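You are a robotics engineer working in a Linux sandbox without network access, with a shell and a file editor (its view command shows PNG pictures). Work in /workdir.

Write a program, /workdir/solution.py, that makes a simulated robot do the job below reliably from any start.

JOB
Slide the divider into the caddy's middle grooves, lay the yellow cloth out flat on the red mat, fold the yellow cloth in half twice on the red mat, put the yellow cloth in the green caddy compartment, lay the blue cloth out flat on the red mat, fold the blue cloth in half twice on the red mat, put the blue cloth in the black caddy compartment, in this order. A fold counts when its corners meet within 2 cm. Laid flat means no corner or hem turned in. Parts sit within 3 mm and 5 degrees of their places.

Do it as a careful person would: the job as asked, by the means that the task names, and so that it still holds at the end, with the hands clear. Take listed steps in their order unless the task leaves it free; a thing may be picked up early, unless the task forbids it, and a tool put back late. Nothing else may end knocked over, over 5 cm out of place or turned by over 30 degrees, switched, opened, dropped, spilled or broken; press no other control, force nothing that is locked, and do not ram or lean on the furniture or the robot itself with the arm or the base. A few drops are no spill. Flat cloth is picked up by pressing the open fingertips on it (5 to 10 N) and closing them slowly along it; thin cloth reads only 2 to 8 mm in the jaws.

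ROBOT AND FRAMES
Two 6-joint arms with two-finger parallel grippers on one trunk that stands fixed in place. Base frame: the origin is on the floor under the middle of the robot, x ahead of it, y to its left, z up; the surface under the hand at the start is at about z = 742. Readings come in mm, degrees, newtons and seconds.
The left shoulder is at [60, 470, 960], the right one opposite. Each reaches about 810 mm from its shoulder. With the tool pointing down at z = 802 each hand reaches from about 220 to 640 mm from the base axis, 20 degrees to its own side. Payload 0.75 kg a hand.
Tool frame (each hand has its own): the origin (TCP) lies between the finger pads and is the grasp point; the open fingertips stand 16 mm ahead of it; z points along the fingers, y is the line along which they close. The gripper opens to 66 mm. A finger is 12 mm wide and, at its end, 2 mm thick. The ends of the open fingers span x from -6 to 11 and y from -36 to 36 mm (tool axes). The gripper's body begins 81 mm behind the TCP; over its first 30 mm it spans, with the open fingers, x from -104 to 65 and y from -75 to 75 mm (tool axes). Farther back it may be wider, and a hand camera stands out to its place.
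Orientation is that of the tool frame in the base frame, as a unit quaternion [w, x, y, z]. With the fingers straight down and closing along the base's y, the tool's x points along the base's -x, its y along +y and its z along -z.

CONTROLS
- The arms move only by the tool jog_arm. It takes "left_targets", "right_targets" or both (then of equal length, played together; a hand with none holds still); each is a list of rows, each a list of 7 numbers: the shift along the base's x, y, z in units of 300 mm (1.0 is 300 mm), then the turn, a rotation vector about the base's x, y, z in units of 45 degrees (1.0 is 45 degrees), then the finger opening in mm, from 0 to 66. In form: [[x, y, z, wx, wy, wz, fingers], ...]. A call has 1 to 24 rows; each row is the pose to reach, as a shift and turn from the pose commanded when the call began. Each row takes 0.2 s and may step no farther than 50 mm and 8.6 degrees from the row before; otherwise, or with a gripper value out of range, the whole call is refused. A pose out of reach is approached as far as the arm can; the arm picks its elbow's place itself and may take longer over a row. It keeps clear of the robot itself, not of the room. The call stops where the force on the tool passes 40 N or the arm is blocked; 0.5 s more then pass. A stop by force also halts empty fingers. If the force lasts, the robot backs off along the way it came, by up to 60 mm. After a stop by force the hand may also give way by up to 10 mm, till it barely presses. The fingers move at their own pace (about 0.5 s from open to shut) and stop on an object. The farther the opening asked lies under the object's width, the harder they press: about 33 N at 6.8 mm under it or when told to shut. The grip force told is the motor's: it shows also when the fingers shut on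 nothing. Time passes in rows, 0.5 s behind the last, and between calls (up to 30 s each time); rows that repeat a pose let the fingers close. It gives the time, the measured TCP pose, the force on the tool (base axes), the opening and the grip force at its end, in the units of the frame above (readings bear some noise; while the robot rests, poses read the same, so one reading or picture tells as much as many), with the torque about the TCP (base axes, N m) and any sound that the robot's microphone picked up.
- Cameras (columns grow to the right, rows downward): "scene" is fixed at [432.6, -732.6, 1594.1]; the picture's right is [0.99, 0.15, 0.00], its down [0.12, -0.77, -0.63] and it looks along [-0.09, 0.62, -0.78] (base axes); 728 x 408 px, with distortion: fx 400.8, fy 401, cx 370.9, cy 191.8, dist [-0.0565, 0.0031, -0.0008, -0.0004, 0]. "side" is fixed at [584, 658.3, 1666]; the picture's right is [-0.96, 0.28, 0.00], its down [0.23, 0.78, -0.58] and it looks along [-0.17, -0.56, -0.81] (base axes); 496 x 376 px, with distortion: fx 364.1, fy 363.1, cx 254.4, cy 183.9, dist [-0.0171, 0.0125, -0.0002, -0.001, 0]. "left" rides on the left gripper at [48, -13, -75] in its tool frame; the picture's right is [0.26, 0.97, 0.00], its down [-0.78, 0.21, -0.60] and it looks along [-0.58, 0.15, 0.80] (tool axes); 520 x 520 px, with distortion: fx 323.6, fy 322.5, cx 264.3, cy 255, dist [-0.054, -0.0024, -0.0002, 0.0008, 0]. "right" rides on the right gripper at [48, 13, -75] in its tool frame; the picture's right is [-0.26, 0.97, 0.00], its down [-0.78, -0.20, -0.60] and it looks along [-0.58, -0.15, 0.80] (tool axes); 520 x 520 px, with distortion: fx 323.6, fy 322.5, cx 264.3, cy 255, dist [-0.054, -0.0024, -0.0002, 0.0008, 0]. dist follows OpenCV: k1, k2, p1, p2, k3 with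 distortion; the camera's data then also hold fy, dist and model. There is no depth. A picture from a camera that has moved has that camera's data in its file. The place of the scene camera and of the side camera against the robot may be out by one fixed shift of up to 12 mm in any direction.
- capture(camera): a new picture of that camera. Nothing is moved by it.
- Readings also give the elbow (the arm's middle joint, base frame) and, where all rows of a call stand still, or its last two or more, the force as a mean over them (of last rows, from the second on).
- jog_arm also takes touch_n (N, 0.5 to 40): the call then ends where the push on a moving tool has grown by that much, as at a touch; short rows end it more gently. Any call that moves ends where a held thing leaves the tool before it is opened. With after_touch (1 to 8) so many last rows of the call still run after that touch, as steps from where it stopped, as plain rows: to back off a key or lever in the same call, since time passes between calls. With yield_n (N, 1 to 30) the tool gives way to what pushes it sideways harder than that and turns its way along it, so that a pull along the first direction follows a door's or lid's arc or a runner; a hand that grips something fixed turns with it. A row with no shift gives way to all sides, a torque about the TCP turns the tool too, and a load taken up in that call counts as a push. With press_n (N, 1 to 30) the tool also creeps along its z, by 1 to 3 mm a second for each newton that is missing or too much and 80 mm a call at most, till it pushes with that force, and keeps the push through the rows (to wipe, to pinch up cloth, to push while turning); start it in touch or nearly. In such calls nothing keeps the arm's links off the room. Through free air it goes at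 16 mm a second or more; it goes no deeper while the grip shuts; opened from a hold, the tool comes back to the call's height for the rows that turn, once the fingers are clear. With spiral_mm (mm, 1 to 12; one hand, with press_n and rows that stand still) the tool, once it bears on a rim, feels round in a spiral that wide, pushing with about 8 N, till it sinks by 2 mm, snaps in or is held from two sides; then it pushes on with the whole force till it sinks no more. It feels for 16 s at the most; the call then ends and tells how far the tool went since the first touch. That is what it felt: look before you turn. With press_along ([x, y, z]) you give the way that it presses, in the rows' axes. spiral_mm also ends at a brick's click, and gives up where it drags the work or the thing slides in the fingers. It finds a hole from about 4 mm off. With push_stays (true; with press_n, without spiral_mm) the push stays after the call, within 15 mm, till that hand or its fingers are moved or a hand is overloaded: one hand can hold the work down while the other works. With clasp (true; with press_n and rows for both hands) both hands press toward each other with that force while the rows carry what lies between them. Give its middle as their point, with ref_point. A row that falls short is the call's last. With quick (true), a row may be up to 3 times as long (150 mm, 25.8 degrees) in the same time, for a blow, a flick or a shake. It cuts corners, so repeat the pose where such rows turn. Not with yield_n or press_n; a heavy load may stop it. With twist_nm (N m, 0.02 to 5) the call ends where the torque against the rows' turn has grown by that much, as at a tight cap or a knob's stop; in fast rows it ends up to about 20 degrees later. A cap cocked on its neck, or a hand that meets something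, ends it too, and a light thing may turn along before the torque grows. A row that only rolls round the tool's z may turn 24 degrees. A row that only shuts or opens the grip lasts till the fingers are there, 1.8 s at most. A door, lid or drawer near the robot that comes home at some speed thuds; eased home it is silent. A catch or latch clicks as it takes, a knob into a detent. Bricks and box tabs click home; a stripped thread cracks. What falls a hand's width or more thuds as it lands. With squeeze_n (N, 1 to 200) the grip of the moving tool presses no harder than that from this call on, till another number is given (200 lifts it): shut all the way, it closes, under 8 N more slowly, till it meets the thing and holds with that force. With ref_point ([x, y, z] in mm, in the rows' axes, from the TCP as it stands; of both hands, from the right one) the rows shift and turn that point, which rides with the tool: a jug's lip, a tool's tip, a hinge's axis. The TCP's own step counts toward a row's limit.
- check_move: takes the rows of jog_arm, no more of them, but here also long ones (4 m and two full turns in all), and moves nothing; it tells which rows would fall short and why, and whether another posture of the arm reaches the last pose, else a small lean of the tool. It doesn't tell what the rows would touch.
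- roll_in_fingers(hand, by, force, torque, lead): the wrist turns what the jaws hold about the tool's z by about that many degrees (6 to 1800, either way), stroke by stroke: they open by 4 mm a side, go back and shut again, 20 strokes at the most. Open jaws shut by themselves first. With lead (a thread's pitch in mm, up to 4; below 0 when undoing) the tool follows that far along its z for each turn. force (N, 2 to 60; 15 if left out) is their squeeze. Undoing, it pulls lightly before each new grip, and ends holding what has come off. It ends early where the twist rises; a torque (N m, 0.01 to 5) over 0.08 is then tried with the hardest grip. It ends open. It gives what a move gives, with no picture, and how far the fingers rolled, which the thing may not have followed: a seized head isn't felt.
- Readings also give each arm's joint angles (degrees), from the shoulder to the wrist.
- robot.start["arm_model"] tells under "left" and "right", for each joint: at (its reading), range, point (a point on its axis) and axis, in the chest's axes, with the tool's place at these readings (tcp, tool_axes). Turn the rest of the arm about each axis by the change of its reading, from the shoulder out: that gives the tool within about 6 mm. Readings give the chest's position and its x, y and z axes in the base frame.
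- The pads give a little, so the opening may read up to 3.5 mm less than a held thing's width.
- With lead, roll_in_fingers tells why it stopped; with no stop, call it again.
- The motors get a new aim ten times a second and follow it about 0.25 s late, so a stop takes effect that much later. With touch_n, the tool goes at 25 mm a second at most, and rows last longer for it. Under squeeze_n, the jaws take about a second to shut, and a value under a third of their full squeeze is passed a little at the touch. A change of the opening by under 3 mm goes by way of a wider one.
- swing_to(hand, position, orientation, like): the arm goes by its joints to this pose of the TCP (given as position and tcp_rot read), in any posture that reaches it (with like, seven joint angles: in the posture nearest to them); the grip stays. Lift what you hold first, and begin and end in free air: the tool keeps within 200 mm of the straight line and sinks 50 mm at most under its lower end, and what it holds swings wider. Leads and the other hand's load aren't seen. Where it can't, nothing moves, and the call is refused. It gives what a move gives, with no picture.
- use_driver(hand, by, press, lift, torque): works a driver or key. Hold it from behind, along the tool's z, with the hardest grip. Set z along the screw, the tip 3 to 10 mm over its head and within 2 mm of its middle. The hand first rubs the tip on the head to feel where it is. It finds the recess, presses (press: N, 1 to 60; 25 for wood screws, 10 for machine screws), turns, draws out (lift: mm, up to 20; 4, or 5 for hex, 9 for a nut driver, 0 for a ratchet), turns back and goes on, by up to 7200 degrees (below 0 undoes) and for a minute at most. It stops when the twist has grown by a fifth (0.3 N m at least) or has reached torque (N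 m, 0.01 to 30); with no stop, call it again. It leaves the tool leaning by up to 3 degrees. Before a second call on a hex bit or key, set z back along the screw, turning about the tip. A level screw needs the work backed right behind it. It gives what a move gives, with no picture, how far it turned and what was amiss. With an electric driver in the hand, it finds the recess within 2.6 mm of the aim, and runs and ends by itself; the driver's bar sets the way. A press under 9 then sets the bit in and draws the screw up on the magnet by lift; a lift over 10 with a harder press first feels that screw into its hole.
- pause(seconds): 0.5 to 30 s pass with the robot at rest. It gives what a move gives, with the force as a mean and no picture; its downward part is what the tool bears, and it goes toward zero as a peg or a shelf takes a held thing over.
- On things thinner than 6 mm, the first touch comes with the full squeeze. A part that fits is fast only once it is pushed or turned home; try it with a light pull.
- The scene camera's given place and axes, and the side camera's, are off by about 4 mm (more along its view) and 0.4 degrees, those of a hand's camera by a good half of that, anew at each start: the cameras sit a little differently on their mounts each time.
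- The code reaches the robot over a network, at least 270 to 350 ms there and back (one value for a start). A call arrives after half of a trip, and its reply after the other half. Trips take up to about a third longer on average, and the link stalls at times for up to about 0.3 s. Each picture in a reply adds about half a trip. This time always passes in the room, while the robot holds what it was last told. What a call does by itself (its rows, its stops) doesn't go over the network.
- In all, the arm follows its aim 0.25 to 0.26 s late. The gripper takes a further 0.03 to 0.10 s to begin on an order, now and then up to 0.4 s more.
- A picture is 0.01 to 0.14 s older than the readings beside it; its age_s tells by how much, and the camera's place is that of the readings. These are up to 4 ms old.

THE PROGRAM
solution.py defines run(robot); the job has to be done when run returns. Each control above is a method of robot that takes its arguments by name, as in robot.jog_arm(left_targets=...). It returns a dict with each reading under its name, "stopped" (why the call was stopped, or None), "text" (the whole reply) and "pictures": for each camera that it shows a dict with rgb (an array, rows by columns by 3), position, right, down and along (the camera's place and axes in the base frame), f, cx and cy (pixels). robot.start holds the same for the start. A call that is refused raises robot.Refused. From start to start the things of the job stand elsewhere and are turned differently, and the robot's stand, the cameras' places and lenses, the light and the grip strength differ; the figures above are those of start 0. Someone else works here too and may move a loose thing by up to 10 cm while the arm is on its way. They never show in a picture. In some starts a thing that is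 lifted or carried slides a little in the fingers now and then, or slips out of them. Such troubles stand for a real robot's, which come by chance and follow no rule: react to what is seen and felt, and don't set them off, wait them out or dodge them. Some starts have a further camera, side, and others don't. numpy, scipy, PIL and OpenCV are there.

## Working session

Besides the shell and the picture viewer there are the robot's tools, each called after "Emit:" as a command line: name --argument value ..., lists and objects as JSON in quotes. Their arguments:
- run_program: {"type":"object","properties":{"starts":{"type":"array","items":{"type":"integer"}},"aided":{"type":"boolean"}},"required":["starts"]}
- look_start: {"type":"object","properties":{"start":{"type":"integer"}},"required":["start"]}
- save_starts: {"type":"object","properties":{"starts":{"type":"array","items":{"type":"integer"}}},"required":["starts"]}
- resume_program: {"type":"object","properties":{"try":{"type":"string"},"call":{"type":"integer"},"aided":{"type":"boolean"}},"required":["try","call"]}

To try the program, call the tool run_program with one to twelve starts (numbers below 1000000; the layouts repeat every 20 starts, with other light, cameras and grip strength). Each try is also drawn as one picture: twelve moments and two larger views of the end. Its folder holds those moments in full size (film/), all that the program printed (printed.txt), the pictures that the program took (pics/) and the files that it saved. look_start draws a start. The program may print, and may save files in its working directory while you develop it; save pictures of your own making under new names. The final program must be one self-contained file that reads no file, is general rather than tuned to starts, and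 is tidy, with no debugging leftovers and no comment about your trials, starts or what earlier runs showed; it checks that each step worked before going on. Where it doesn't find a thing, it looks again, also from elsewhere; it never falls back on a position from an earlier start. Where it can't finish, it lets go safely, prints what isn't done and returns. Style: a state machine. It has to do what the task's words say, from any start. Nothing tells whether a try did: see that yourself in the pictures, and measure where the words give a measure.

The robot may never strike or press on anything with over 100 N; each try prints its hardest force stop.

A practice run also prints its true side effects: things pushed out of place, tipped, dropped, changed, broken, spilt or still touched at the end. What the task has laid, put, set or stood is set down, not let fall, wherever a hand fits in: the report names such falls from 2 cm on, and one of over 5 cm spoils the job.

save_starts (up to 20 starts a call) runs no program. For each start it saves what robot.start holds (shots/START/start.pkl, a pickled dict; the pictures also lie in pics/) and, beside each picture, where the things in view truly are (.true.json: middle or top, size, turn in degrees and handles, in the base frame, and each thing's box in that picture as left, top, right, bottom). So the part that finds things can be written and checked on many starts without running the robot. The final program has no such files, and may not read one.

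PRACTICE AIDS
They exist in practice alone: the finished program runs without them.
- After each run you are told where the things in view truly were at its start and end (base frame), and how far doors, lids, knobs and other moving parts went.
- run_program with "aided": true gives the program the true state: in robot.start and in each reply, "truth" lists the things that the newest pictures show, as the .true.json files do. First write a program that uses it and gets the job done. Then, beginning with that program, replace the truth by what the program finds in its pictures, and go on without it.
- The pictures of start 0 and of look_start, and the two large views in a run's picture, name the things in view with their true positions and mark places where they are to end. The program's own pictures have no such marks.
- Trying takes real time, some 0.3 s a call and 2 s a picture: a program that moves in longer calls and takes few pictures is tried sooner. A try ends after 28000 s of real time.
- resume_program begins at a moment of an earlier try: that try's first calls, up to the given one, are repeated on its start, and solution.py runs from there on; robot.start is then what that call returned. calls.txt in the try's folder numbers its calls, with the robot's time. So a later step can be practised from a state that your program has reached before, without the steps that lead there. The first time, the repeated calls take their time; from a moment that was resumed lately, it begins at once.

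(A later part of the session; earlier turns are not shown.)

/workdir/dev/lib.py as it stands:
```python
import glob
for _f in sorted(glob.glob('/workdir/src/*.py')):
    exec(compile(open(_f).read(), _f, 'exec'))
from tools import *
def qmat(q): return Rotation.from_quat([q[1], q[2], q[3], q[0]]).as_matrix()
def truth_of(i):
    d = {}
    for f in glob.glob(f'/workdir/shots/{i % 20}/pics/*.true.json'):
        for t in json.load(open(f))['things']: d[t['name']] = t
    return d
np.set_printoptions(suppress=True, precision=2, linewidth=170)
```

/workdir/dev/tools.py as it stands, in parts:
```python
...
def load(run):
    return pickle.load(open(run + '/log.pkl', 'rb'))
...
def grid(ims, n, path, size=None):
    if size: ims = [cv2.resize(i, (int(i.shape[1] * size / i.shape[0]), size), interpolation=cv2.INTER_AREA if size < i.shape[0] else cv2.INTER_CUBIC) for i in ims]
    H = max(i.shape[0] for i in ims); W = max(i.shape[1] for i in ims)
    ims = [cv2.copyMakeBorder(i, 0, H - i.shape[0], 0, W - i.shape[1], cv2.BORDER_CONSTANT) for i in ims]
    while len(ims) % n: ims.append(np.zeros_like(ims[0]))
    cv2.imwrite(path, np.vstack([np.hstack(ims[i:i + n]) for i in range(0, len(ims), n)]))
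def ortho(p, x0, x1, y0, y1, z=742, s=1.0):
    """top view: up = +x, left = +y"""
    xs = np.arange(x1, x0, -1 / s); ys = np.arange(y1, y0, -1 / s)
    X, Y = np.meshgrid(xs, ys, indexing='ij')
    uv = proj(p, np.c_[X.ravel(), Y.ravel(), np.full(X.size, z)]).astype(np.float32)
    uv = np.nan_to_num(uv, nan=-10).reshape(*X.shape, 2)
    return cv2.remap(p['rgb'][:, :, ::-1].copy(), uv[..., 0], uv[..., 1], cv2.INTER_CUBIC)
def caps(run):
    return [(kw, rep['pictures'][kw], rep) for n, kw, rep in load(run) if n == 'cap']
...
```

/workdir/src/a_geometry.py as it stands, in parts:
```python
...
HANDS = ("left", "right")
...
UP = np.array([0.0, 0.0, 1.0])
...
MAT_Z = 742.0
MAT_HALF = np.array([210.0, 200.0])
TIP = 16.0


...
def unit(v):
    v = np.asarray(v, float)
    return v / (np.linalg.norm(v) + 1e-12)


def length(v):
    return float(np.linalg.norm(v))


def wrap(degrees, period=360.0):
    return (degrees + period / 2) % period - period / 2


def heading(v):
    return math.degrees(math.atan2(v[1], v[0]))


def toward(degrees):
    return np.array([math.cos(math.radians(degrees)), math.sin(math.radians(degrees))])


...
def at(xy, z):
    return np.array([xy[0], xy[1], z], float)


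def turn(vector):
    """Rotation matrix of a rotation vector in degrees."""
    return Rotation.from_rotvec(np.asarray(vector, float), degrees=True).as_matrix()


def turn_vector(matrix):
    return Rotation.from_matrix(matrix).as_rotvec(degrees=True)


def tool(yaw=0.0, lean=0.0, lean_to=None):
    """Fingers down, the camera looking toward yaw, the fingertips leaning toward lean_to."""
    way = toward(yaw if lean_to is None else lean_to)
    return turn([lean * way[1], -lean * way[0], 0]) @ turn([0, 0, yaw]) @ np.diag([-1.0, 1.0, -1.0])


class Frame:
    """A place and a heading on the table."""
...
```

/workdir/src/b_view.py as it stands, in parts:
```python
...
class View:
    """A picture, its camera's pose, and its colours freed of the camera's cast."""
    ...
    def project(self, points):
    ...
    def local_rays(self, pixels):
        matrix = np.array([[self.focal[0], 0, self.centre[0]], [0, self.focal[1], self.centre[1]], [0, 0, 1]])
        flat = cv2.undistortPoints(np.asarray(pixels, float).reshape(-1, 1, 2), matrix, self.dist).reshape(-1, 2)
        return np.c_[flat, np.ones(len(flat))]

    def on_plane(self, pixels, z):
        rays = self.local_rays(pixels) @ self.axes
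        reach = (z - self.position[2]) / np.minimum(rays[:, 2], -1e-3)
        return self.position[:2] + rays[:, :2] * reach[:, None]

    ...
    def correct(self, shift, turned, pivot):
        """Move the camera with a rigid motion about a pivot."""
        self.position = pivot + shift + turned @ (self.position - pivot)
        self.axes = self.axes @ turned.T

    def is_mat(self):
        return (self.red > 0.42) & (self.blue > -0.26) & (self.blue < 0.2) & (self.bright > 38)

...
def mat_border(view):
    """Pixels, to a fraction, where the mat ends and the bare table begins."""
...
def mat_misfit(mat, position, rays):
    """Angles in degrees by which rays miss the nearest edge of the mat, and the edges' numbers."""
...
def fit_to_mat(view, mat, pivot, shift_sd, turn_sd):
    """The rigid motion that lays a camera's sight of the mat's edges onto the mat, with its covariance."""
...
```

```bash
cd /workdir/dev; cat > an2.py <<'EOF'
from lib import *
out=pickle.load(open('cal.pkl','rb'))
def axes_at(model,q):
    R=np.eye(3); t=np.zeros(3); A=[];P=[]
    for j in range(7):
        a=np.array(model['axis'][j],float)
        if j==2: continue
        a=unit(a); p=np.array(model['point'][j])+[0,0,960]
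        aw=R@a; pw=R@p+t; A.append(aw); P.append(pw)
        Q=turn(aw*(q[j]-model['at'][j])); R=Q@R; t=Q@(t-pw)+pw
    return np.array(A),np.array(P),R@(np.array(model['tcp'])+[0,0,960])+t
def design(model,d,kind):
    A,P,tcp=axes_at(model,d['q']); cols=[]; sd=[]
    r=np.radians(1)
    for a,p in zip(A,P):
        cols.append(np.r_[np.cross(a,d['p']-p)*r,a]); sd.append(2)
    for e in np.eye(3): cols.append(np.r_[e,0,0,0]); sd.append(10 if 'b' in kind else 1e-3)
    for e in d['R'].T: cols.append(np.r_[e,0,0,0]); sd.append(10 if 't' in kind else 1e-3)
    for e in d['R'].T: cols.append(np.r_[np.cross(e,d['p']-d['cam'])*r,e]); sd.append(0.3 if 'c' in kind else 1e-3)
    for a,p in zip(A,P):
        cols.append(np.r_[0,0,0,a]); sd.append(2 if 'o' in kind else 1e-3)
    return np.array(cols).T,np.array(sd)
for kind in ['tc','tcb','tcbo','tco']:
    res=[];TH=[]
    for key in sorted(out):
        model=pickle.load(open(f'../shots/{key[0]}/start.pkl','rb'))['arm_model'][key[1]]
        H=0;b=0;Ds=[]
        for d in out[key]:
            D,sd=design(model,d,kind); W=np.linalg.inv(d['C']*0.1+np.diag([.3,.3,.3,.03,.03,.03])**2)
            H=H+D.T@W@D; b=b+D.T@W@d['x']; Ds.append(D)
        th=np.linalg.solve(H+np.diag(sd**-2.0),b); TH.append(th)
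        for d,D in zip(out[key],Ds):
            if np.sqrt(np.diag(d['C']))[:3].max()<3: res.append(d['x']-D@th)
        if kind=='tcb': print(key,th[:15].round(1))
    print(kind,len(res),np.std(res,0).round(2),np.std(TH,0).round(1))
EOF
python3 an2.py
```

```text
tc 204 [0.69 0.57 0.63 0.08 0.07 0.05] [0.9 0.5 0.6 2.3 1.5 1.9 0.  0.  0.  2.2 1.7 2.3 0.2 0.1 0.  0.  0.  0.  0.  0.  0. ]
(0, 'left') [-0.2  0.3 -0.6  1.  -0.4  2.8 -2.4  0.7  1.1  3.8 -0.4 -3.2  0.  -0.1 -0.1]
(0, 'right') [ 0.6  0.   0.1 -1.9  0.7  0.4  2.   1.2  0.3  1.1  1.3 -1.8 -0.1  0.   0. ]
(1, 'left') [ 1.1  0.2  0.1 -4.7  2.3 -0.   6.4 -4.7  2.4  0.5 -0.6  0.4 -0.2 -0.1  0. ]
(1, 'right') [-0.1 -0.2 -0.   0.3  1.7  0.6  6.5  0.4 -0.7  2.5  1.4 -0.9 -0.1 -0.2 -0. ]
(2, 'left') [ 0.3  0.   0.1 -1.5 -0.3 -0.6 -2.4 -2.3 -0.1  0.4 -0.6 -2.1 -0.4 -0.1  0.1]
(2, 'right') [ 0.1  0.1 -0.1 -0.5 -0.9  0.2 -3.2  1.3 -0.  -0.6 -0.  -3.   0.2 -0.1  0. ]
(3, 'left') [ 1.4  0.1 -0.1 -4.1 -0.6  4.1 -1.  -1.8 -0.6 -3.2  1.2  2.9 -0.1 -0.1 -0.1]
(3, 'right') [-0.5 -0.1  0.2  1.7  1.4  0.9  6.2 -2.3  0.1  1.7  0.8 -1.8  0.1 -0.1  0. ]
(4, 'left') [-0.3  0.1 -0.2  1.7  1.3 -0.3  4.6  2.   0.4  0.3 -1.  -4.2 -0.  -0.   0. ]
(4, 'right') [ 1.5  0.1  0.1 -4.7 -1.5 -2.6 -4.4  3.3  0.3 -0.1  1.1 -1.5  0.2  0.1 -0.1]
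(5, 'left') [-0.3  0.3 -0.6  0.3 -0.2 -2.5 -5.7 -1.5 -0.5 -0.7  0.8  1.  -0.2  0.   0.1]
(5, 'right') [-0.5  0.  -0.3  1.6  0.4  0.  -0.4 -0.1 -1.5 -3.8  0.7  0.7  0.2  0.1 -0. ]
(6, 'left') [ 0.9  0.   0.  -2.7 -0.8  2.2 -1.  -2.1 -1.2 -0.5 -2.1 -0.3 -0.   0.1 -0. ]
(6, 'right') [ 0.   0.1 -0.2 -0.3  2.8  0.4  7.6  0.5 -1.  -3.2  0.3  4.1  0.1 -0.3  0. ]
(7, 'left') [ 0.   0.4 -0.8 -0.1 -1.2 -4.3 -8.6  0.1  0.   2.2  0.3 -0.5  0.   0.1  0.1]
(7, 'right') [ 1.   0.1 -0.1 -3.3 -0.7  2.5 -2.2  4.  -1.3  0.  -0.9 -3.9 -0.   0.   0.1]
(8, 'left') [ -0.7   0.1  -0.4   2.8  -2.8   3.6 -10.6   2.8   1.3  -1.1   0.9   1.2  -0.2  -0.   -0.1]
(8, 'right') [-0.7 -0.2 -0.2  2.9  0.6  0.   1.9 -3.1 -0.1  0.3 -0.4 -2.8  0.1 -0.1  0. ]
(9, 'left') [ 0.8  0.4 -0.5 -2.8 -1.7  0.8 -7.5 -2.8 -0.6  1.   1.5 -0.3  0.1 -0.  -0. ]
(9, 'right') [ 0.4  0.1 -0.3 -1.9 -0.8  2.  -4.8  2.2 -1.1  4.1  0.1 -3.9  0.2 -0.   0.1]
(11, 'left') [ 1.2  0.4 -0.4 -3.9 -2.  -1.3 -9.3 -3.9  1.7  3.   0.5 -2.1 -0.3  0.   0.1]
(11, 'right') [ 0.4  0.1  0.4 -1.5 -1.7  1.  -4.8  2.9  2.6 -1.3  0.  -0.1  0.1 -0.1  0. ]
(13, 'left') [-0.2 -0.1  0.1  0.6  0.1 -0.1  0.2  0.   0.5  3.6 -1.1 -4.9 -0.   0.   0. ]
(13, 'right') [ 0.5 -0.   0.3 -1.7  0.3  1.4  2.4  2.5  0.   5.9  1.8 -4.8  0.1 -0.2  0. ]
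tcb 204 [0.39 0.25 0.39 0.05 0.04 0.04] [0.7 0.2 0.3 2.3 1.4 1.9 5.1 2.4 1.1 2.4 1.  2.3 0.2 0.1 0.  0.  0.  0.  0.  0.  0. ]
tcbo 204 [0.36 0.22 0.36 0.05 0.04 0.04] [0.6 0.2 0.3 2.1 1.4 1.  5.3 2.1 1.  2.3 1.  2.3 0.2 0.1 0.  0.1 0.2 0.2 0.4 0.6 1. ]
tco 204 [0.56 0.47 0.61 0.06 0.05 0.04] [0.8 0.2 0.3 2.1 0.8 0.9 0.  0.  0.  2.3 1.3 2.6 0.2 0.1 0.  0.3 0.2 0.2 0.6 0.9 1. ]
```

```bash
cd /workdir/dev; cat > an3.py <<'EOF'
from lib import *
import itertools
def fk(model,q):
    R=np.eye(3); t=np.zeros(3); A=[];P=[]
    for j,qq in zip((0,1,3,4,5,6),q):
        a=unit(model['axis'][j]); p=np.array(model['point'][j])+[0,0,960]
        aw=R@a; pw=R@p+t; A.append(aw); P.append(pw)
        Q=turn(aw*(qq-model['at'][j])); R=Q@R; t=Q@(t-pw)+pw
    return np.array(A),np.array(P),R@(np.array(model['tcp'])+[0,0,960])+t, R@Rotation.from_matrix(np.array(model['tool_axes']).T).as_matrix()
def ik(model,p,R,q):
    q=q.copy()
    for _ in range(6):
        A,P,t,T=fk(model,q); J=np.c_[np.cross(A,t-P)*np.radians(1),A].T
        q+=np.linalg.solve(J,np.r_[p-t,turn_vector(R@T.T)])
    return q
rows=[]
for run in sorted(glob.glob('/workdir/runs/005*'))[:6]:
    i=int(run.split('start')[1]); L=load(run); s=pickle.load(open(f'../shots/{i}/start.pkl','rb'))
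    for h in HANDS:
        model=s['arm_model'][h]; p=np.array(s[h+'_position']); R=tool(0)
        E=[]
        for n,kw,rep in L:
            if n!='jog' or h+'_targets' not in kw: continue
            r=np.array(kw[h+'_targets']); q=np.delete(np.array(rep[h+'_joint angles']),2)
            if len(r)<3: p=p+r[-1,:3]*300; R=turn(r[-1,3:6]*45)@R; continue
            qp=ik(model,p+r[-3,:3]*300,turn(r[-3,3:6]*45)@R,q)
            p=p+r[-1,:3]*300; R=turn(r[-1,3:6]*45)@R
            qc=ik(model,p,R,q)
            E.append(np.r_[q-qc,qc-qp,q,length(fk(model,q)[2]-rep[h+'_position'])])
        E=np.array(E)
        print(i,h,'fkerr %.1f'%E[:,18].max(),' | '.join('%.2f %.2f ~%.2f'%(lambda X,y:(*np.linalg.lstsq(X,y,rcond=None)[0],np.std(y-X@np.linalg.lstsq(X,y,rcond=None)[0])))(np.c_[np.ones(len(E)),np.tanh(E[:,6+j]*2)],E[:,j]) for j in range(6)))
        if i==0 and h=='left': print(E[:,:12].round(1))
EOF
python3 an3.py
```

```text
0 left fkerr 0.9 0.02 -0.34 ~0.13 | 0.78 -0.27 ~0.43 | -0.76 -0.26 ~0.53 | 0.12 -0.27 ~0.20 | 1.55 -0.12 ~0.29 | -0.24 -0.55 ~0.34
[[  0.5   0.7  -1.5  -0.2   1.7   0.4  -2.5  -4.4   4.    0.1   0.3  -2.5]
 [ -0.4  -0.3   0.8  -0.    1.    0.3   1.1   8.3 -10.6   0.3   2.  -14.3]
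 [ -0.1   0.9  -1.2   0.2   2.   -0.2   3.4 -12.2  23.2  -2.7 -26.3   4.5]
 [  0.4   0.    0.    0.1   1.3   0.5  -1.3   1.3  -1.8   1.4  -0.1 -18.1]
 [ -0.6   0.7  -0.7   1.    1.8  -1.7   7.1  -4.7  13.3  -2.9 -18.4  18.6]
 [  0.2   1.1  -0.8   0.1   1.9  -0.8  -0.2  -1.8   8.6  -0.4 -17.7   3.2]
 [ -0.3   1.1  -1.    0.1   1.5  -0.3   0.5 -11.   15.3   0.7 -14.6 -11.7]
 [  0.1   0.6  -0.7  -0.1   1.7   0.4  -2.2   4.3  -6.3   3.6  -0.3 -19.9]
 [ -0.3   1.4  -0.2  -0.1   0.8   0.4   0.7  -1.8   4.7   0.6  -3.4 -15.6]
 [ -0.3   1.3  -1.1  -0.2   1.9   0.2   1.9  -5.8   7.3   0.6  -5.9 -13.8]
 [  0.4   0.9  -1.2  -0.3   1.8   0.7  -1.2   1.2  -1.8   1.9  -0.2 -18.2]
 [  0.3   1.2  -1.5   0.    1.6   0.3  -0.3   1.   -0.3   0.1  -0.3 -16.5]
 [ -0.4   1.7  -1.5  -0.1   1.7  -0.9   7.4  -1.9   8.    0.6  -2.2  21.8]
 [  0.3   0.4  -0.5  -0.2   1.7   0.3  -1.6   0.9  -1.7   0.7   0.3 -17.1]
 [  0.3   0.2  -0.1   0.1   1.3   0.3  -0.3   1.8  -0.4   0.2  -1.  -16.4]
 [ -0.1   1.2  -0.9   0.1   1.7  -0.4   4.9  -7.3  16.7  -0.3 -17.6   2.1]
 [  0.4   1.   -1.1  -0.2   1.8   0.5  -1.3   1.2  -2.7   1.6   0.1 -17.2]
 [  0.2   0.4  -1.1   0.2   1.4  -0.   -9.6 -13.4  12.2   0.    1.1  -2.2]]
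0 right fkerr 0.7 3.01 -4.74 ~13.27 | -82.04 -89.89 ~325.24 | 218.99 -235.74 ~653.43 | -6.39 -11.75 ~43.27 | 23.61 24.58 ~60.86 | -89.69 -89.95 ~272.88
1 left fkerr 0.6 -0.07 -0.23 ~0.19 | 0.93 -0.32 ~0.61 | -0.98 -0.12 ~0.55 | 0.17 -0.24 ~0.18 | 1.69 -0.08 ~0.26 | -0.47 -0.61 ~0.24
1 right fkerr 0.9 -0.05 -0.30 ~0.27 | 0.40 -0.47 ~0.40 | -0.57 -0.58 ~0.38 | 0.28 -0.51 ~0.25 | 1.83 -0.24 ~0.34 | -0.74 -0.70 ~0.52
11 left fkerr 0.8 -4.52 -1.87 ~4.20 | 49.63 -48.75 ~249.71 | -82.67 -85.01 ~499.88 | 1.90 -10.37 ~20.07 | 42.21 -36.40 ~188.29 | 52.24 -3.71 ~33.22
11 right fkerr 1.0 -259.47 -294.52 ~745.49 | -22.72 -28.39 ~260.35 | 12.76 -231.17 ~758.10 | 148.64 -709.47 ~960.64 | 49.94 -367.28 ~1017.42 | -280.68 -526.06 ~875.35
13 left fkerr 0.8 -0.04 -0.30 ~0.16 | 0.71 -0.38 ~0.54 | -0.66 -0.17 ~0.65 | 0.28 -0.28 ~0.28 | 1.75 0.11 ~0.39 | -0.53 -0.58 ~0.35
13 right fkerr 0.7 -0.03 -0.34 ~0.28 | 0.52 -0.50 ~0.42 | -0.48 -0.61 ~0.48 | 0.21 -0.32 ~0.12 | 1.47 -0.24 ~0.37 | -0.53 -0.61 ~0.36
2 left fkerr 0.8 -1.07 -1.46 ~4.57 | 13.32 14.62 ~48.64 | -32.96 34.14 ~90.88 | 22.14 -28.64 ~84.68 | 33.84 32.31 ~67.82 | -26.55 25.73 ~130.47
2 right fkerr 0.7 -0.03 -0.28 ~0.16 | 0.39 -0.45 ~0.39 | -0.54 -0.26 ~0.47 | 0.23 -0.29 ~0.23 | 1.78 0.04 ~0.40 | -0.55 -0.58 ~0.28
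3 left fkerr 0.8 0.06 -0.30 ~0.17 | 0.66 -0.25 ~0.22 | -0.76 -0.27 ~0.32 | 0.04 -0.28 ~0.14 | 1.70 -0.15 ~0.25 | -0.23 -0.57 ~0.28
3 right fkerr 0.6 -0.00 -0.14 ~0.15 | 0.23 -0.60 ~0.42 | -0.27 -0.68 ~0.46 | 0.13 -0.20 ~0.13 | 1.51 -0.33 ~0.38 | -0.41 -0.36 ~0.19
```

```bash
cd /workdir/dev; cat > an4.py <<'EOF'
from lib import *
offs={(13,'right'):[5.9,1.8,-4.8],(5,'right'):[-3.8,0.7,0.7],(6,'right'):[-3.2,.3,4.1],(9,'right'):[4.1,.1,-3.9],(0,'left'):[3.8,-.4,-3.2],(3,'left'):[-3.2,1.2,2.9]}
ims=[]
for (i,h),o in offs.items():
    s=pickle.load(open(f'../shots/{i}/start.pkl','rb')); p=s['pictures'][h]; R=qmat(s[h+'_tcp_rot']); t=np.array(s[h+'_position'])
    im=cv2.resize(np.clip(p['rgb'][:,:,::-1].astype(float)*1.8,0,255).astype(np.uint8),None,fx=3,fy=3,interpolation=cv2.INTER_CUBIC)
    for off,col in ((np.zeros(3),(255,0,0)),(np.array(o),(0,255,0))):
        v=View(p); v.position=v.position+R@off
        for x in (-6,0,6):
            for y in (-33,33):
                u=v.project(t+R@[x,y,16])[0]; cv2.circle(im,tuple(((u+.5)*3).astype(int)),3,col,-1)
    ims.append(im[390:780,400:1200])
grid(ims,2,'../pics/o.png',300)
C=caps('../runs/002_start0')
a=cv2.resize(C[1][1]['rgb'][220:320,250:350,::-1],None,fx=5,fy=5,interpolation=cv2.INTER_CUBIC)
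b=cv2.resize(C[0][1]['rgb'][30:130,340:440,::-1],None,fx=5,fy=5,interpolation=cv2.INTER_CUBIC)
c=cv2.resize(C[0][1]['rgb'][95:195,110:210,::-1],None,fx=5,fy=5,interpolation=cv2.INTER_CUBIC)
grid([a,b,c],3,'../pics/o2.png',400)
EOF
python3 an4.py
```

```text
(no output)
```

View /workdir/pics/o.png

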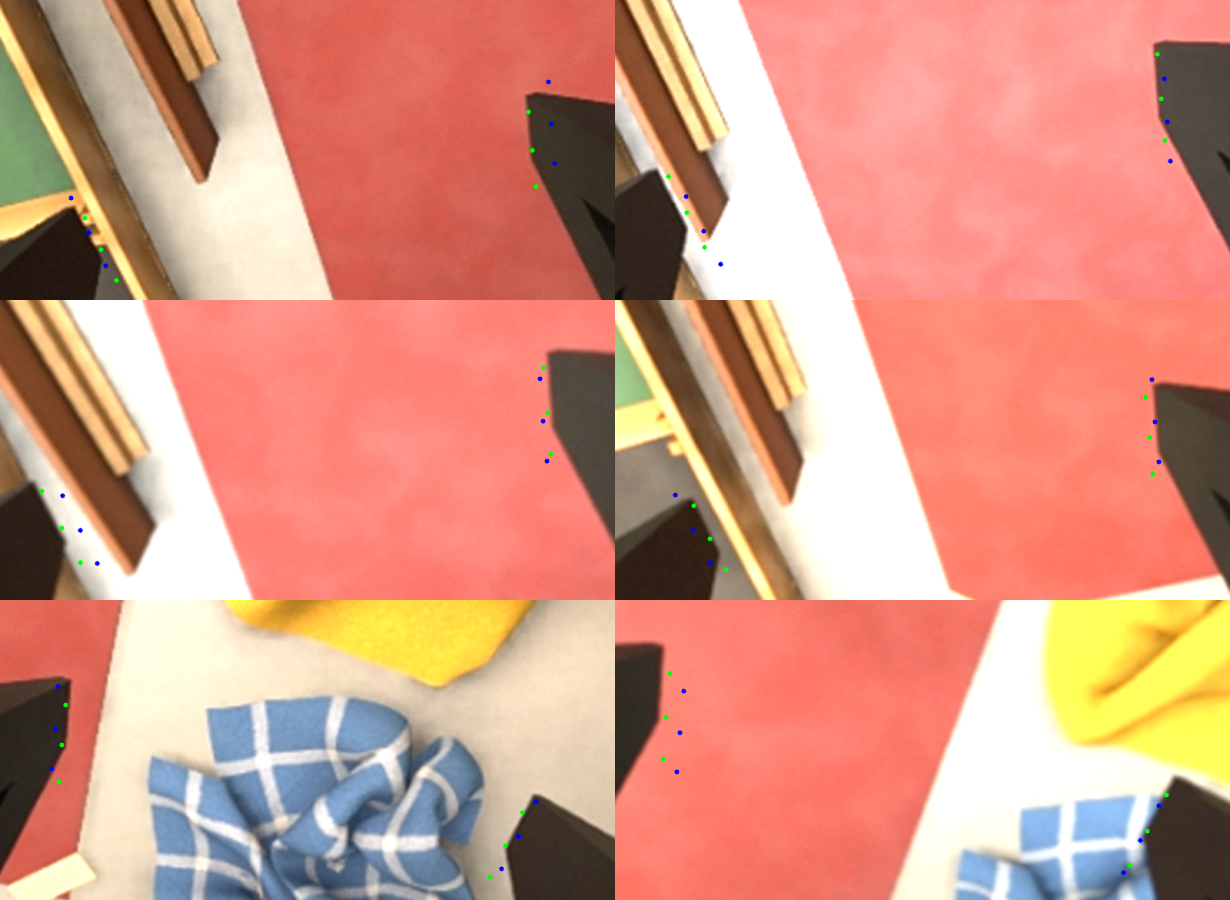

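View /workdir/pics/o2.png

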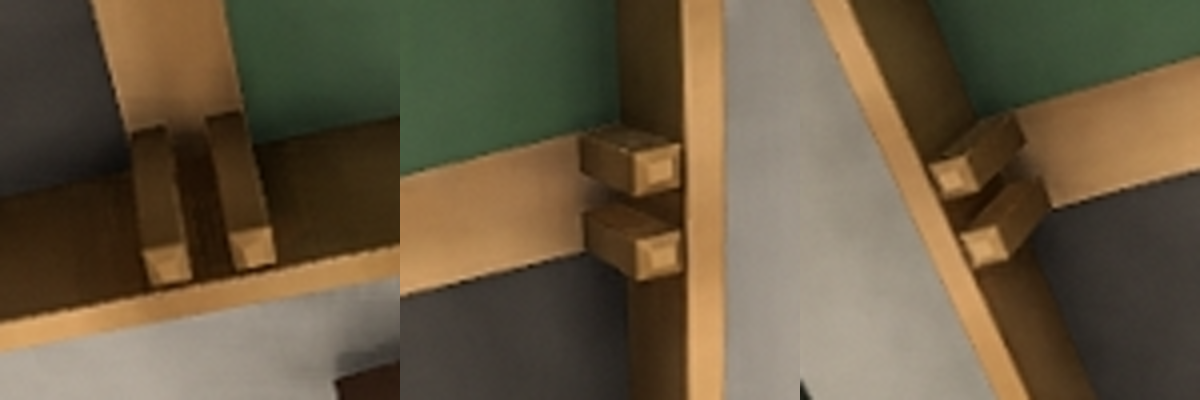

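```bash
cd /workdir
cat > src/c_arm.py <<'EOF'


# ---------------------------------------------------------------- arms

class Pose:
    """A hand's place, its heading about the vertical, the lean of its fingers and their opening."""

    def __init__(self, position, yaw, lean=(0.0, 0.0), grip=None):
        self.position = np.array(position, float)
        self.yaw = float(yaw)
        self.lean = np.array(lean, float)
        self.grip = grip

    @classmethod
    def of(cls, position, matrix, near_yaw):
        fingers = matrix[:, 2]
        lean = unit(fingers[:2]) * math.degrees(math.acos(np.clip(-fingers[2], -1, 1)))
        upright = turn([-lean[1], lean[0], 0]) @ matrix
        return cls(position, near_yaw + wrap(heading(-upright[:2, 0]) - near_yaw), lean)

    @property
    def matrix(self):
        return tool(self.yaw, length(self.lean), heading(self.lean))

    @property
    def tip(self):
        return self.position + self.matrix @ FINGERTIP

    def but(self, position=None, yaw=None, lean=None, grip=None, by=(0, 0, 0)):
        return Pose((self.position if position is None else position) + np.asarray(by, float),
                    self.yaw if yaw is None else yaw, self.lean if lean is None else lean,
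                    self.grip if grip is None else grip)

    def with_tip_at(self, tip):
        return self.but(by=np.asarray(tip, float) - self.tip)

    def blend(self, other, share):
        return Pose(self.position + share * (other.position - self.position),
                    self.yaw + share * (other.yaw - self.yaw), self.lean + share * (other.lean - self.lean),
                    self.grip + share * (other.grip - self.grip))


class Arm:
    """One arm's geometry, and a model of how far its readings lie from the truth.

    The model holds six joint offsets, a shift of the base and the hand camera's seat. It is learnt
    from the edges of the mat in the hand camera's pictures.
    """

    SPAN = 588.0
    PRIOR = np.r_[1.0, 0.5, 0.6, 2.5, 1.6, 2.2, 10.0, 10.0, 2.0, 2.6, 1.5, 2.6, 0.2, 0.2, 0.1]
    SLACK = np.diag([0.4, 0.4, 0.4, 0.05, 0.05, 0.05]) ** 2

    def __init__(self, hand, start):
        model = start["arm_model"][hand]
        points = np.array(model["point"], float)
        self.hand = hand
        self.shoulder = points[1] + start["chest position"]
        self.upper = length(points[3] - points[1])
        self.fore = length(points[5] - points[3])
        self.wrist_to_tcp = length(np.array(model["tcp"]) - points[5])
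        self.grip = OPEN
        self.information = np.diag(self.PRIOR ** -2.0)
        self.evidence = np.zeros(len(self.PRIOR))
        self.errors = np.zeros(len(self.PRIOR))

    def radial(self, position):
        return heading(np.asarray(position)[:2] - self.shoulder[:2])

    def wrist(self, pose):
        return pose.position - self.wrist_to_tcp * pose.matrix[:, 2]

    def elbow_rise(self, wrist):
        """The upper arm's angle over the horizontal, in radians."""
        way = wrist - self.shoulder
        span = min(length(way), self.upper + self.fore - 1)
        bend = math.acos((self.upper ** 2 + span ** 2 - self.fore ** 2) / (2 * self.upper * span))
        return math.atan2(way[2], length(way[:2])) + bend

    def joint_axes(self, pose):
        wrist = self.wrist(pose)
        out = at(unit((wrist - self.shoulder)[:2]), 0)
        across = np.cross(UP, out)
        rise = self.elbow_rise(wrist)
        elbow = self.shoulder + self.upper * (math.cos(rise) * out + math.sin(rise) * UP)
        forearm = unit(wrist - elbow)
        fingers = pose.matrix[:, 2]
        hinge = unit(np.cross(forearm, fingers))
        return [(UP, self.shoulder), (across, self.shoulder), (across, elbow),
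                (forearm, wrist), (hinge, wrist), (fingers, wrist)]

    def reaches(self, pose):
        wrist = self.wrist(pose)
        axes = self.joint_axes(pose)
        bend = math.degrees(math.acos(np.clip(axes[3][0] @ axes[5][0], -1, 1)))
        return (length(wrist - self.shoulder) <= self.SPAN and math.degrees(self.elbow_rise(wrist)) > 12
                and 14 < bend < 120 and axes[4][0] @ axes[1][0] > 0.2)

    def leaning(self, tip, yaw, level=False, least=0.0, grip=None):
        """The most upright pose with the fingertips there; if level, both are at one height."""
        out = toward(self.radial(tip))
        way = toward(yaw) * np.sign(toward(yaw) @ out + 1e-9) if level else out
        for lean in np.arange(least, 42 if level else 95, 2.0):
            pose = Pose(tip, yaw, lean * way, grip).with_tip_at(tip)
            if self.reaches(pose):
                return pose
        return None

    def error_terms(self, pose, camera=None):
        """How each of the model's numbers shifts and turns the tool, or else its camera, about the TCP."""
        terms = np.zeros((6, len(self.PRIOR)))
        for k, (axis, point) in enumerate(self.joint_axes(pose)):
            terms[:, k] = np.r_[np.radians(np.cross(axis, pose.position - point)), axis]
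        terms[:3, 6:9] = np.eye(3)
        if camera is not None:
            terms[:3, 9:12] = pose.matrix
            for k, axis in enumerate(pose.matrix.T):
                terms[:, 12 + k] = np.r_[np.radians(np.cross(axis, pose.position - camera)), axis]
        return terms

    def _moved(self, pose, sign):
        error = sign * self.error_terms(pose) @ self.errors
        return Pose.of(pose.position + error[:3], turn(error[3:]) @ pose.matrix, pose.yaw).but(grip=pose.grip)

    def true_of(self, read):
        return self._moved(read, 1)

    def read_of(self, true):
        return self._moved(true, -1)

    def learn(self, view, read, mat):
        fit = fit_to_mat(view, mat, read.position, 20.0, 6.0)
        if fit is None:
            return False
        terms = self.error_terms(read, view.position)
        noise = 0.2 * fit[1] + self.SLACK
        surprise = fit[0] - terms @ self.errors
        spread = noise + terms @ np.linalg.solve(self.information, terms.T)
        if surprise @ np.linalg.solve(spread, surprise) > 60:
            return False
        self.information += terms.T @ np.linalg.solve(noise, terms)
        self.evidence += terms.T @ np.linalg.solve(noise, fit[0])
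        self.errors = np.linalg.solve(self.information, self.evidence)
        return True

    def place_camera(self, view, read):
        error = self.error_terms(read, view.position) @ self.errors
        view.correct(error[:3], turn(error[3:]), read.position)


class Rig:
    """The robot: moves given as true poses, and pictures with true camera poses."""

    def __init__(self, robot):
        self.robot = robot
        self.reading = robot.start
        self.arms = {hand: Arm(hand, robot.start) for hand in HANDS}
        self.fixed = {name: None for name in ("scene", "side") if name in robot.start["pictures"]}
        self.casts = {}

    def read(self, hand):
        w, x, y, z = self.reading[hand + "_tcp_rot"]
        position = np.array(self.reading[hand + "_position"], float)
        pose = Pose.of(position, Rotation.from_quat([x, y, z, w]).as_matrix(), self.arms[hand].radial(position))
        return pose.but(grip=self.arms[hand].grip)

    def pose(self, hand):
        return self.arms[hand].true_of(self.read(hand))

    def opening(self, hand):
        return float(self.reading[hand + "_opening"])

    def picture(self, camera):
        view = View(self.robot.capture(camera=camera)["pictures"][camera], self.casts.get(camera))
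        self.casts[camera] = view.cast
        return view

    def look(self, camera, learn_from=None):
        view = self.picture(camera)
        if camera in HANDS:
            if learn_from is not None:
                self.arms[camera].learn(view, self.read(camera), learn_from)
            self.arms[camera].place_camera(view, self.read(camera))
        elif self.fixed[camera] is not None:
            view.correct(self.fixed[camera][:3], turn(self.fixed[camera][3:]), view.position)
        return view

    def jog(self, rows, **options):
        """Play rows of poses as they are to be read, as shifts from the present readings."""
        targets = {}
        for hand, poses in rows.items():
            now = self.read(hand)
            targets[hand + "_targets"] = [
                [*map(float, (pose.position - now.position) / 300),
                 *map(float, turn_vector(pose.matrix @ now.matrix.T) / 45), float(np.clip(pose.grip, 0, OPEN))]
                for pose in poses]
            self.arms[hand].grip = poses[-1].grip
        self.reading = self.robot.jog_arm(**targets, **options)
        return self.reading["stopped"]

    def move(self, ways, step=44.0, rest=0, **options):
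        """Take the hands together through their lists of true poses. Gives why it stopped, or None."""
        ways = {hand: way if isinstance(way, list) else [way] for hand, way in ways.items()}
        rows = {hand: [self.read(hand)] for hand in ways}
        for k in range(max(map(len, ways.values()))):
            legs = {}
            for hand, way in ways.items():
                arm, last = self.arms[hand], rows[hand][-1]
                goal = arm.read_of(way[min(k, len(way) - 1)])
                radial = arm.radial(goal.position)
                legs[hand] = last, goal.but(yaw=radial + wrap(goal.yaw - radial),
                                            grip=last.grip if goal.grip is None else goal.grip)
            count = max(1, *(math.ceil(max(length(b.position - a.position) / step,
                                           math.hypot(b.yaw - a.yaw, length(b.lean - a.lean)) / 7.4))
                             for a, b in legs.values()))
            for hand, (a, b) in legs.items():
                rows[hand] += [a.blend(b, i / count) for i in range(1, count + 1)]
        rows = {hand: poses[1:] + poses[-1:] * rest for hand, poses in rows.items()}
        while rows[next(iter(rows))]:
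            rows = {hand: self._bridged(hand, poses) for hand, poses in rows.items()}
            longest = max(map(len, rows.values()))
            rows = {hand: poses[:1] * (longest - len(poses)) + poses for hand, poses in rows.items()}
            stopped = self.jog({hand: poses[:24] for hand, poses in rows.items()}, **options)
            if stopped:
                return stopped
            rows = {hand: poses[24:] for hand, poses in rows.items()}
        return None

    def _bridged(self, hand, poses):
        """The rows, led in by more where the arm stands too far from the first."""
        now, first = self.read(hand), poses[0]
        count = math.ceil(max(length(first.position - now.position) / 49,
                              length(turn_vector(first.matrix @ now.matrix.T)) / 8.4))
        now = now.but(yaw=first.yaw + wrap(now.yaw - first.yaw))
        return [now.blend(first, i / (count + 1)) for i in range(1, count + 1)] + poses if count > 1 else poses
EOF
python3 - <<'EOF'
p='/workdir/src/a_geometry.py'; s=open(p).read()
s=s.replace("TIP = 16.0\n","FINGERTIP = np.array([2.5, 0.0, 16.0])\nOPEN = 66.0\n"); open(p,'w').write(s)
EOF
cat >> src/b_view.py <<'EOF'


def find_mat(view):
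    """The mat's middle and heading from a fixed camera's picture, or None."""
    labels, count = ndimage.label(ndimage.binary_opening(view.is_mat(), iterations=2))
    rows, columns = np.nonzero(labels)
    if len(rows) < 500:
        return None
    spots = view.on_plane(np.c_[columns, rows], MAT_Z)
    within_reach = (np.abs(spots - [450, 0]) < [400, 450]).all(axis=1)
    if within_reach.sum() < 500:
        return None
    largest = np.bincount(labels[rows, columns][within_reach]).argmax()
    spots = spots[labels[rows, columns] == largest]
    rays = view.local_rays(mat_border(view)) @ view.axes
    rays /= np.linalg.norm(rays, axis=1, keepdims=True)
    box = cv2.minAreaRect(spots.astype(np.float32))
    x = np.array([*box[0], wrap(box[2], 90)])
    for scale in (1.5, 0.4):
        x = optimize.least_squares(lambda x: mat_misfit(Frame(x[:2], x[2]), view.position, rays)[0], x,
                                   loss="cauchy", f_scale=scale, x_scale=[3, 3, 1]).x
    mat = Frame(x[:2], x[2])
    miss, edge = mat_misfit(mat, view.position, rays)
    seen = np.bincount(edge[np.abs(miss) < 0.4], minlength=4) >= 8
    return mat if seen.sum() >= 3 else None
EOF
cd dev; cat > an5.py <<'EOF'
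from lib import *
for i in range(20):
    s=pickle.load(open(f'../shots/{i}/start.pkl','rb')); t=np.array(truth_of(i)['red mat']['top'][:2]); o=[]
    for c in ('scene','side'):
        m=find_mat(View(s['pictures'][c])); o.append(None if m is None else np.r_[m.origin-t,m.yaw].round(1))
    print(i,*o)
# ortho of the heaps
run='../runs/005_start0'; s=pickle.load(open('../shots/0/start.pkl','rb')); mat=Frame([450,50],0)
class R: start=s
rig=Rig(R); L=load(run)
for n,kw,rep in L:
    if n=='jog': rig.reading=rep
    elif kw in HANDS: print(rig.arms[kw].learn(View(rep['pictures'][kw]),rig.read(kw),mat),end=' ')
print(); print(rig.arms['left'].errors, rig.arms['right'].errors)
ims=[]
for n,kw,rep in load('../runs/002_start0'):
    if n=='jog': rig.reading=rep
    elif kw=='left':
        v=View(rep['pictures'][kw]); rig.arms[kw].place_camera(v,rig.read(kw))
        p=dict(rep['pictures'][kw]); p['position']=v.position; p['right'],p['down'],p['along']=v.axes
        im=ortho(p,250,720,230,520,742,2)
        for x in range(250,720,50): cv2.putText(im,str(x),(0,(720-x)*2),0,.4,(0,255,0)); cv2.line(im,(0,(720-x)*2),(600,(720-x)*2),(0,160,0))
        for y in range(250,520,50): cv2.putText(im,str(y),((520-y)*2,12),0,.4,(0,255,0)); cv2.line(im,((520-y)*2,0),((520-y)*2,1000),(0,160,0))
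        ims.append(im)
grid(ims[2:4],2,'../pics/o.png')
EOF
python3 an5.py
```

```text
0 [  3.9 -11.    0.2] [  2.4 -12.9   0.1]
1 [ 0.8 13.1 -0.3] [-10.5   8.9  -0.1]
2 [-13.1  -0.9   0.2] [-9.6  3.8  0.2]
3 [16.6 16.2  0.2] [0.4 4.4 0.1]
4 [ 5.9 -1.  -0.2] [ 5.3 -6.   0.1]
5 [-22.7  -7.4   0.2] [-9.5 -6.7  0.1]
6 [ 3.9 -4.1 -0.1] [  7.2 -13.3   0.1]
7 [-8.   4.4 -0.2] [-3.3  4.4  0.1]
8 [-9.4 -1.2  0.3] [  1.3 -12.    0.1]
9 [ 8.1 -6.   0.1] [ 3.6 -4.8  0. ]
10 [4.1 1.7 0.2] [7.5 4.1 0.1]
11 [ -7.5 -12.1  -0.3] None
12 [ 1.5 -5.8  0.3] [12.4 -4.9 -0.1]
13 [-3.4 -6.8  0.2] [-5.5 -7.3 -0.2]
14 [-11.3  -2.3   0.5] [-10.4   4.2   0. ]
15 [ 5.8 10.  -0. ] [3.5 2.4 0.2]
16 [-5.3  2.5 -0.4] [ 4.1 15.2 -0.4]
17 [-9.3  1.8 -0.2] None
18 [-3.8  2.3 -0.2] [-10.8   0.9  -0.2]
19 [ 1.5  2.4 -0. ] [12.7 -2.8 -0.3]
True True True True True True True True True True True True True True True True True True True True True True True True True True True True True True True True 
[ 0.21  0.2  -0.49 -0.99 -0.41 -2.81 -2.29  0.47  1.01  3.61 -0.36 -2.93  0.02 -0.12 -0.  ] [ 0.61  0.03  0.09 -1.94  0.74  0.38  1.84  1.39  0.32  1.08  1.19 -1.73 -0.06  0.01 -0.  ]
```

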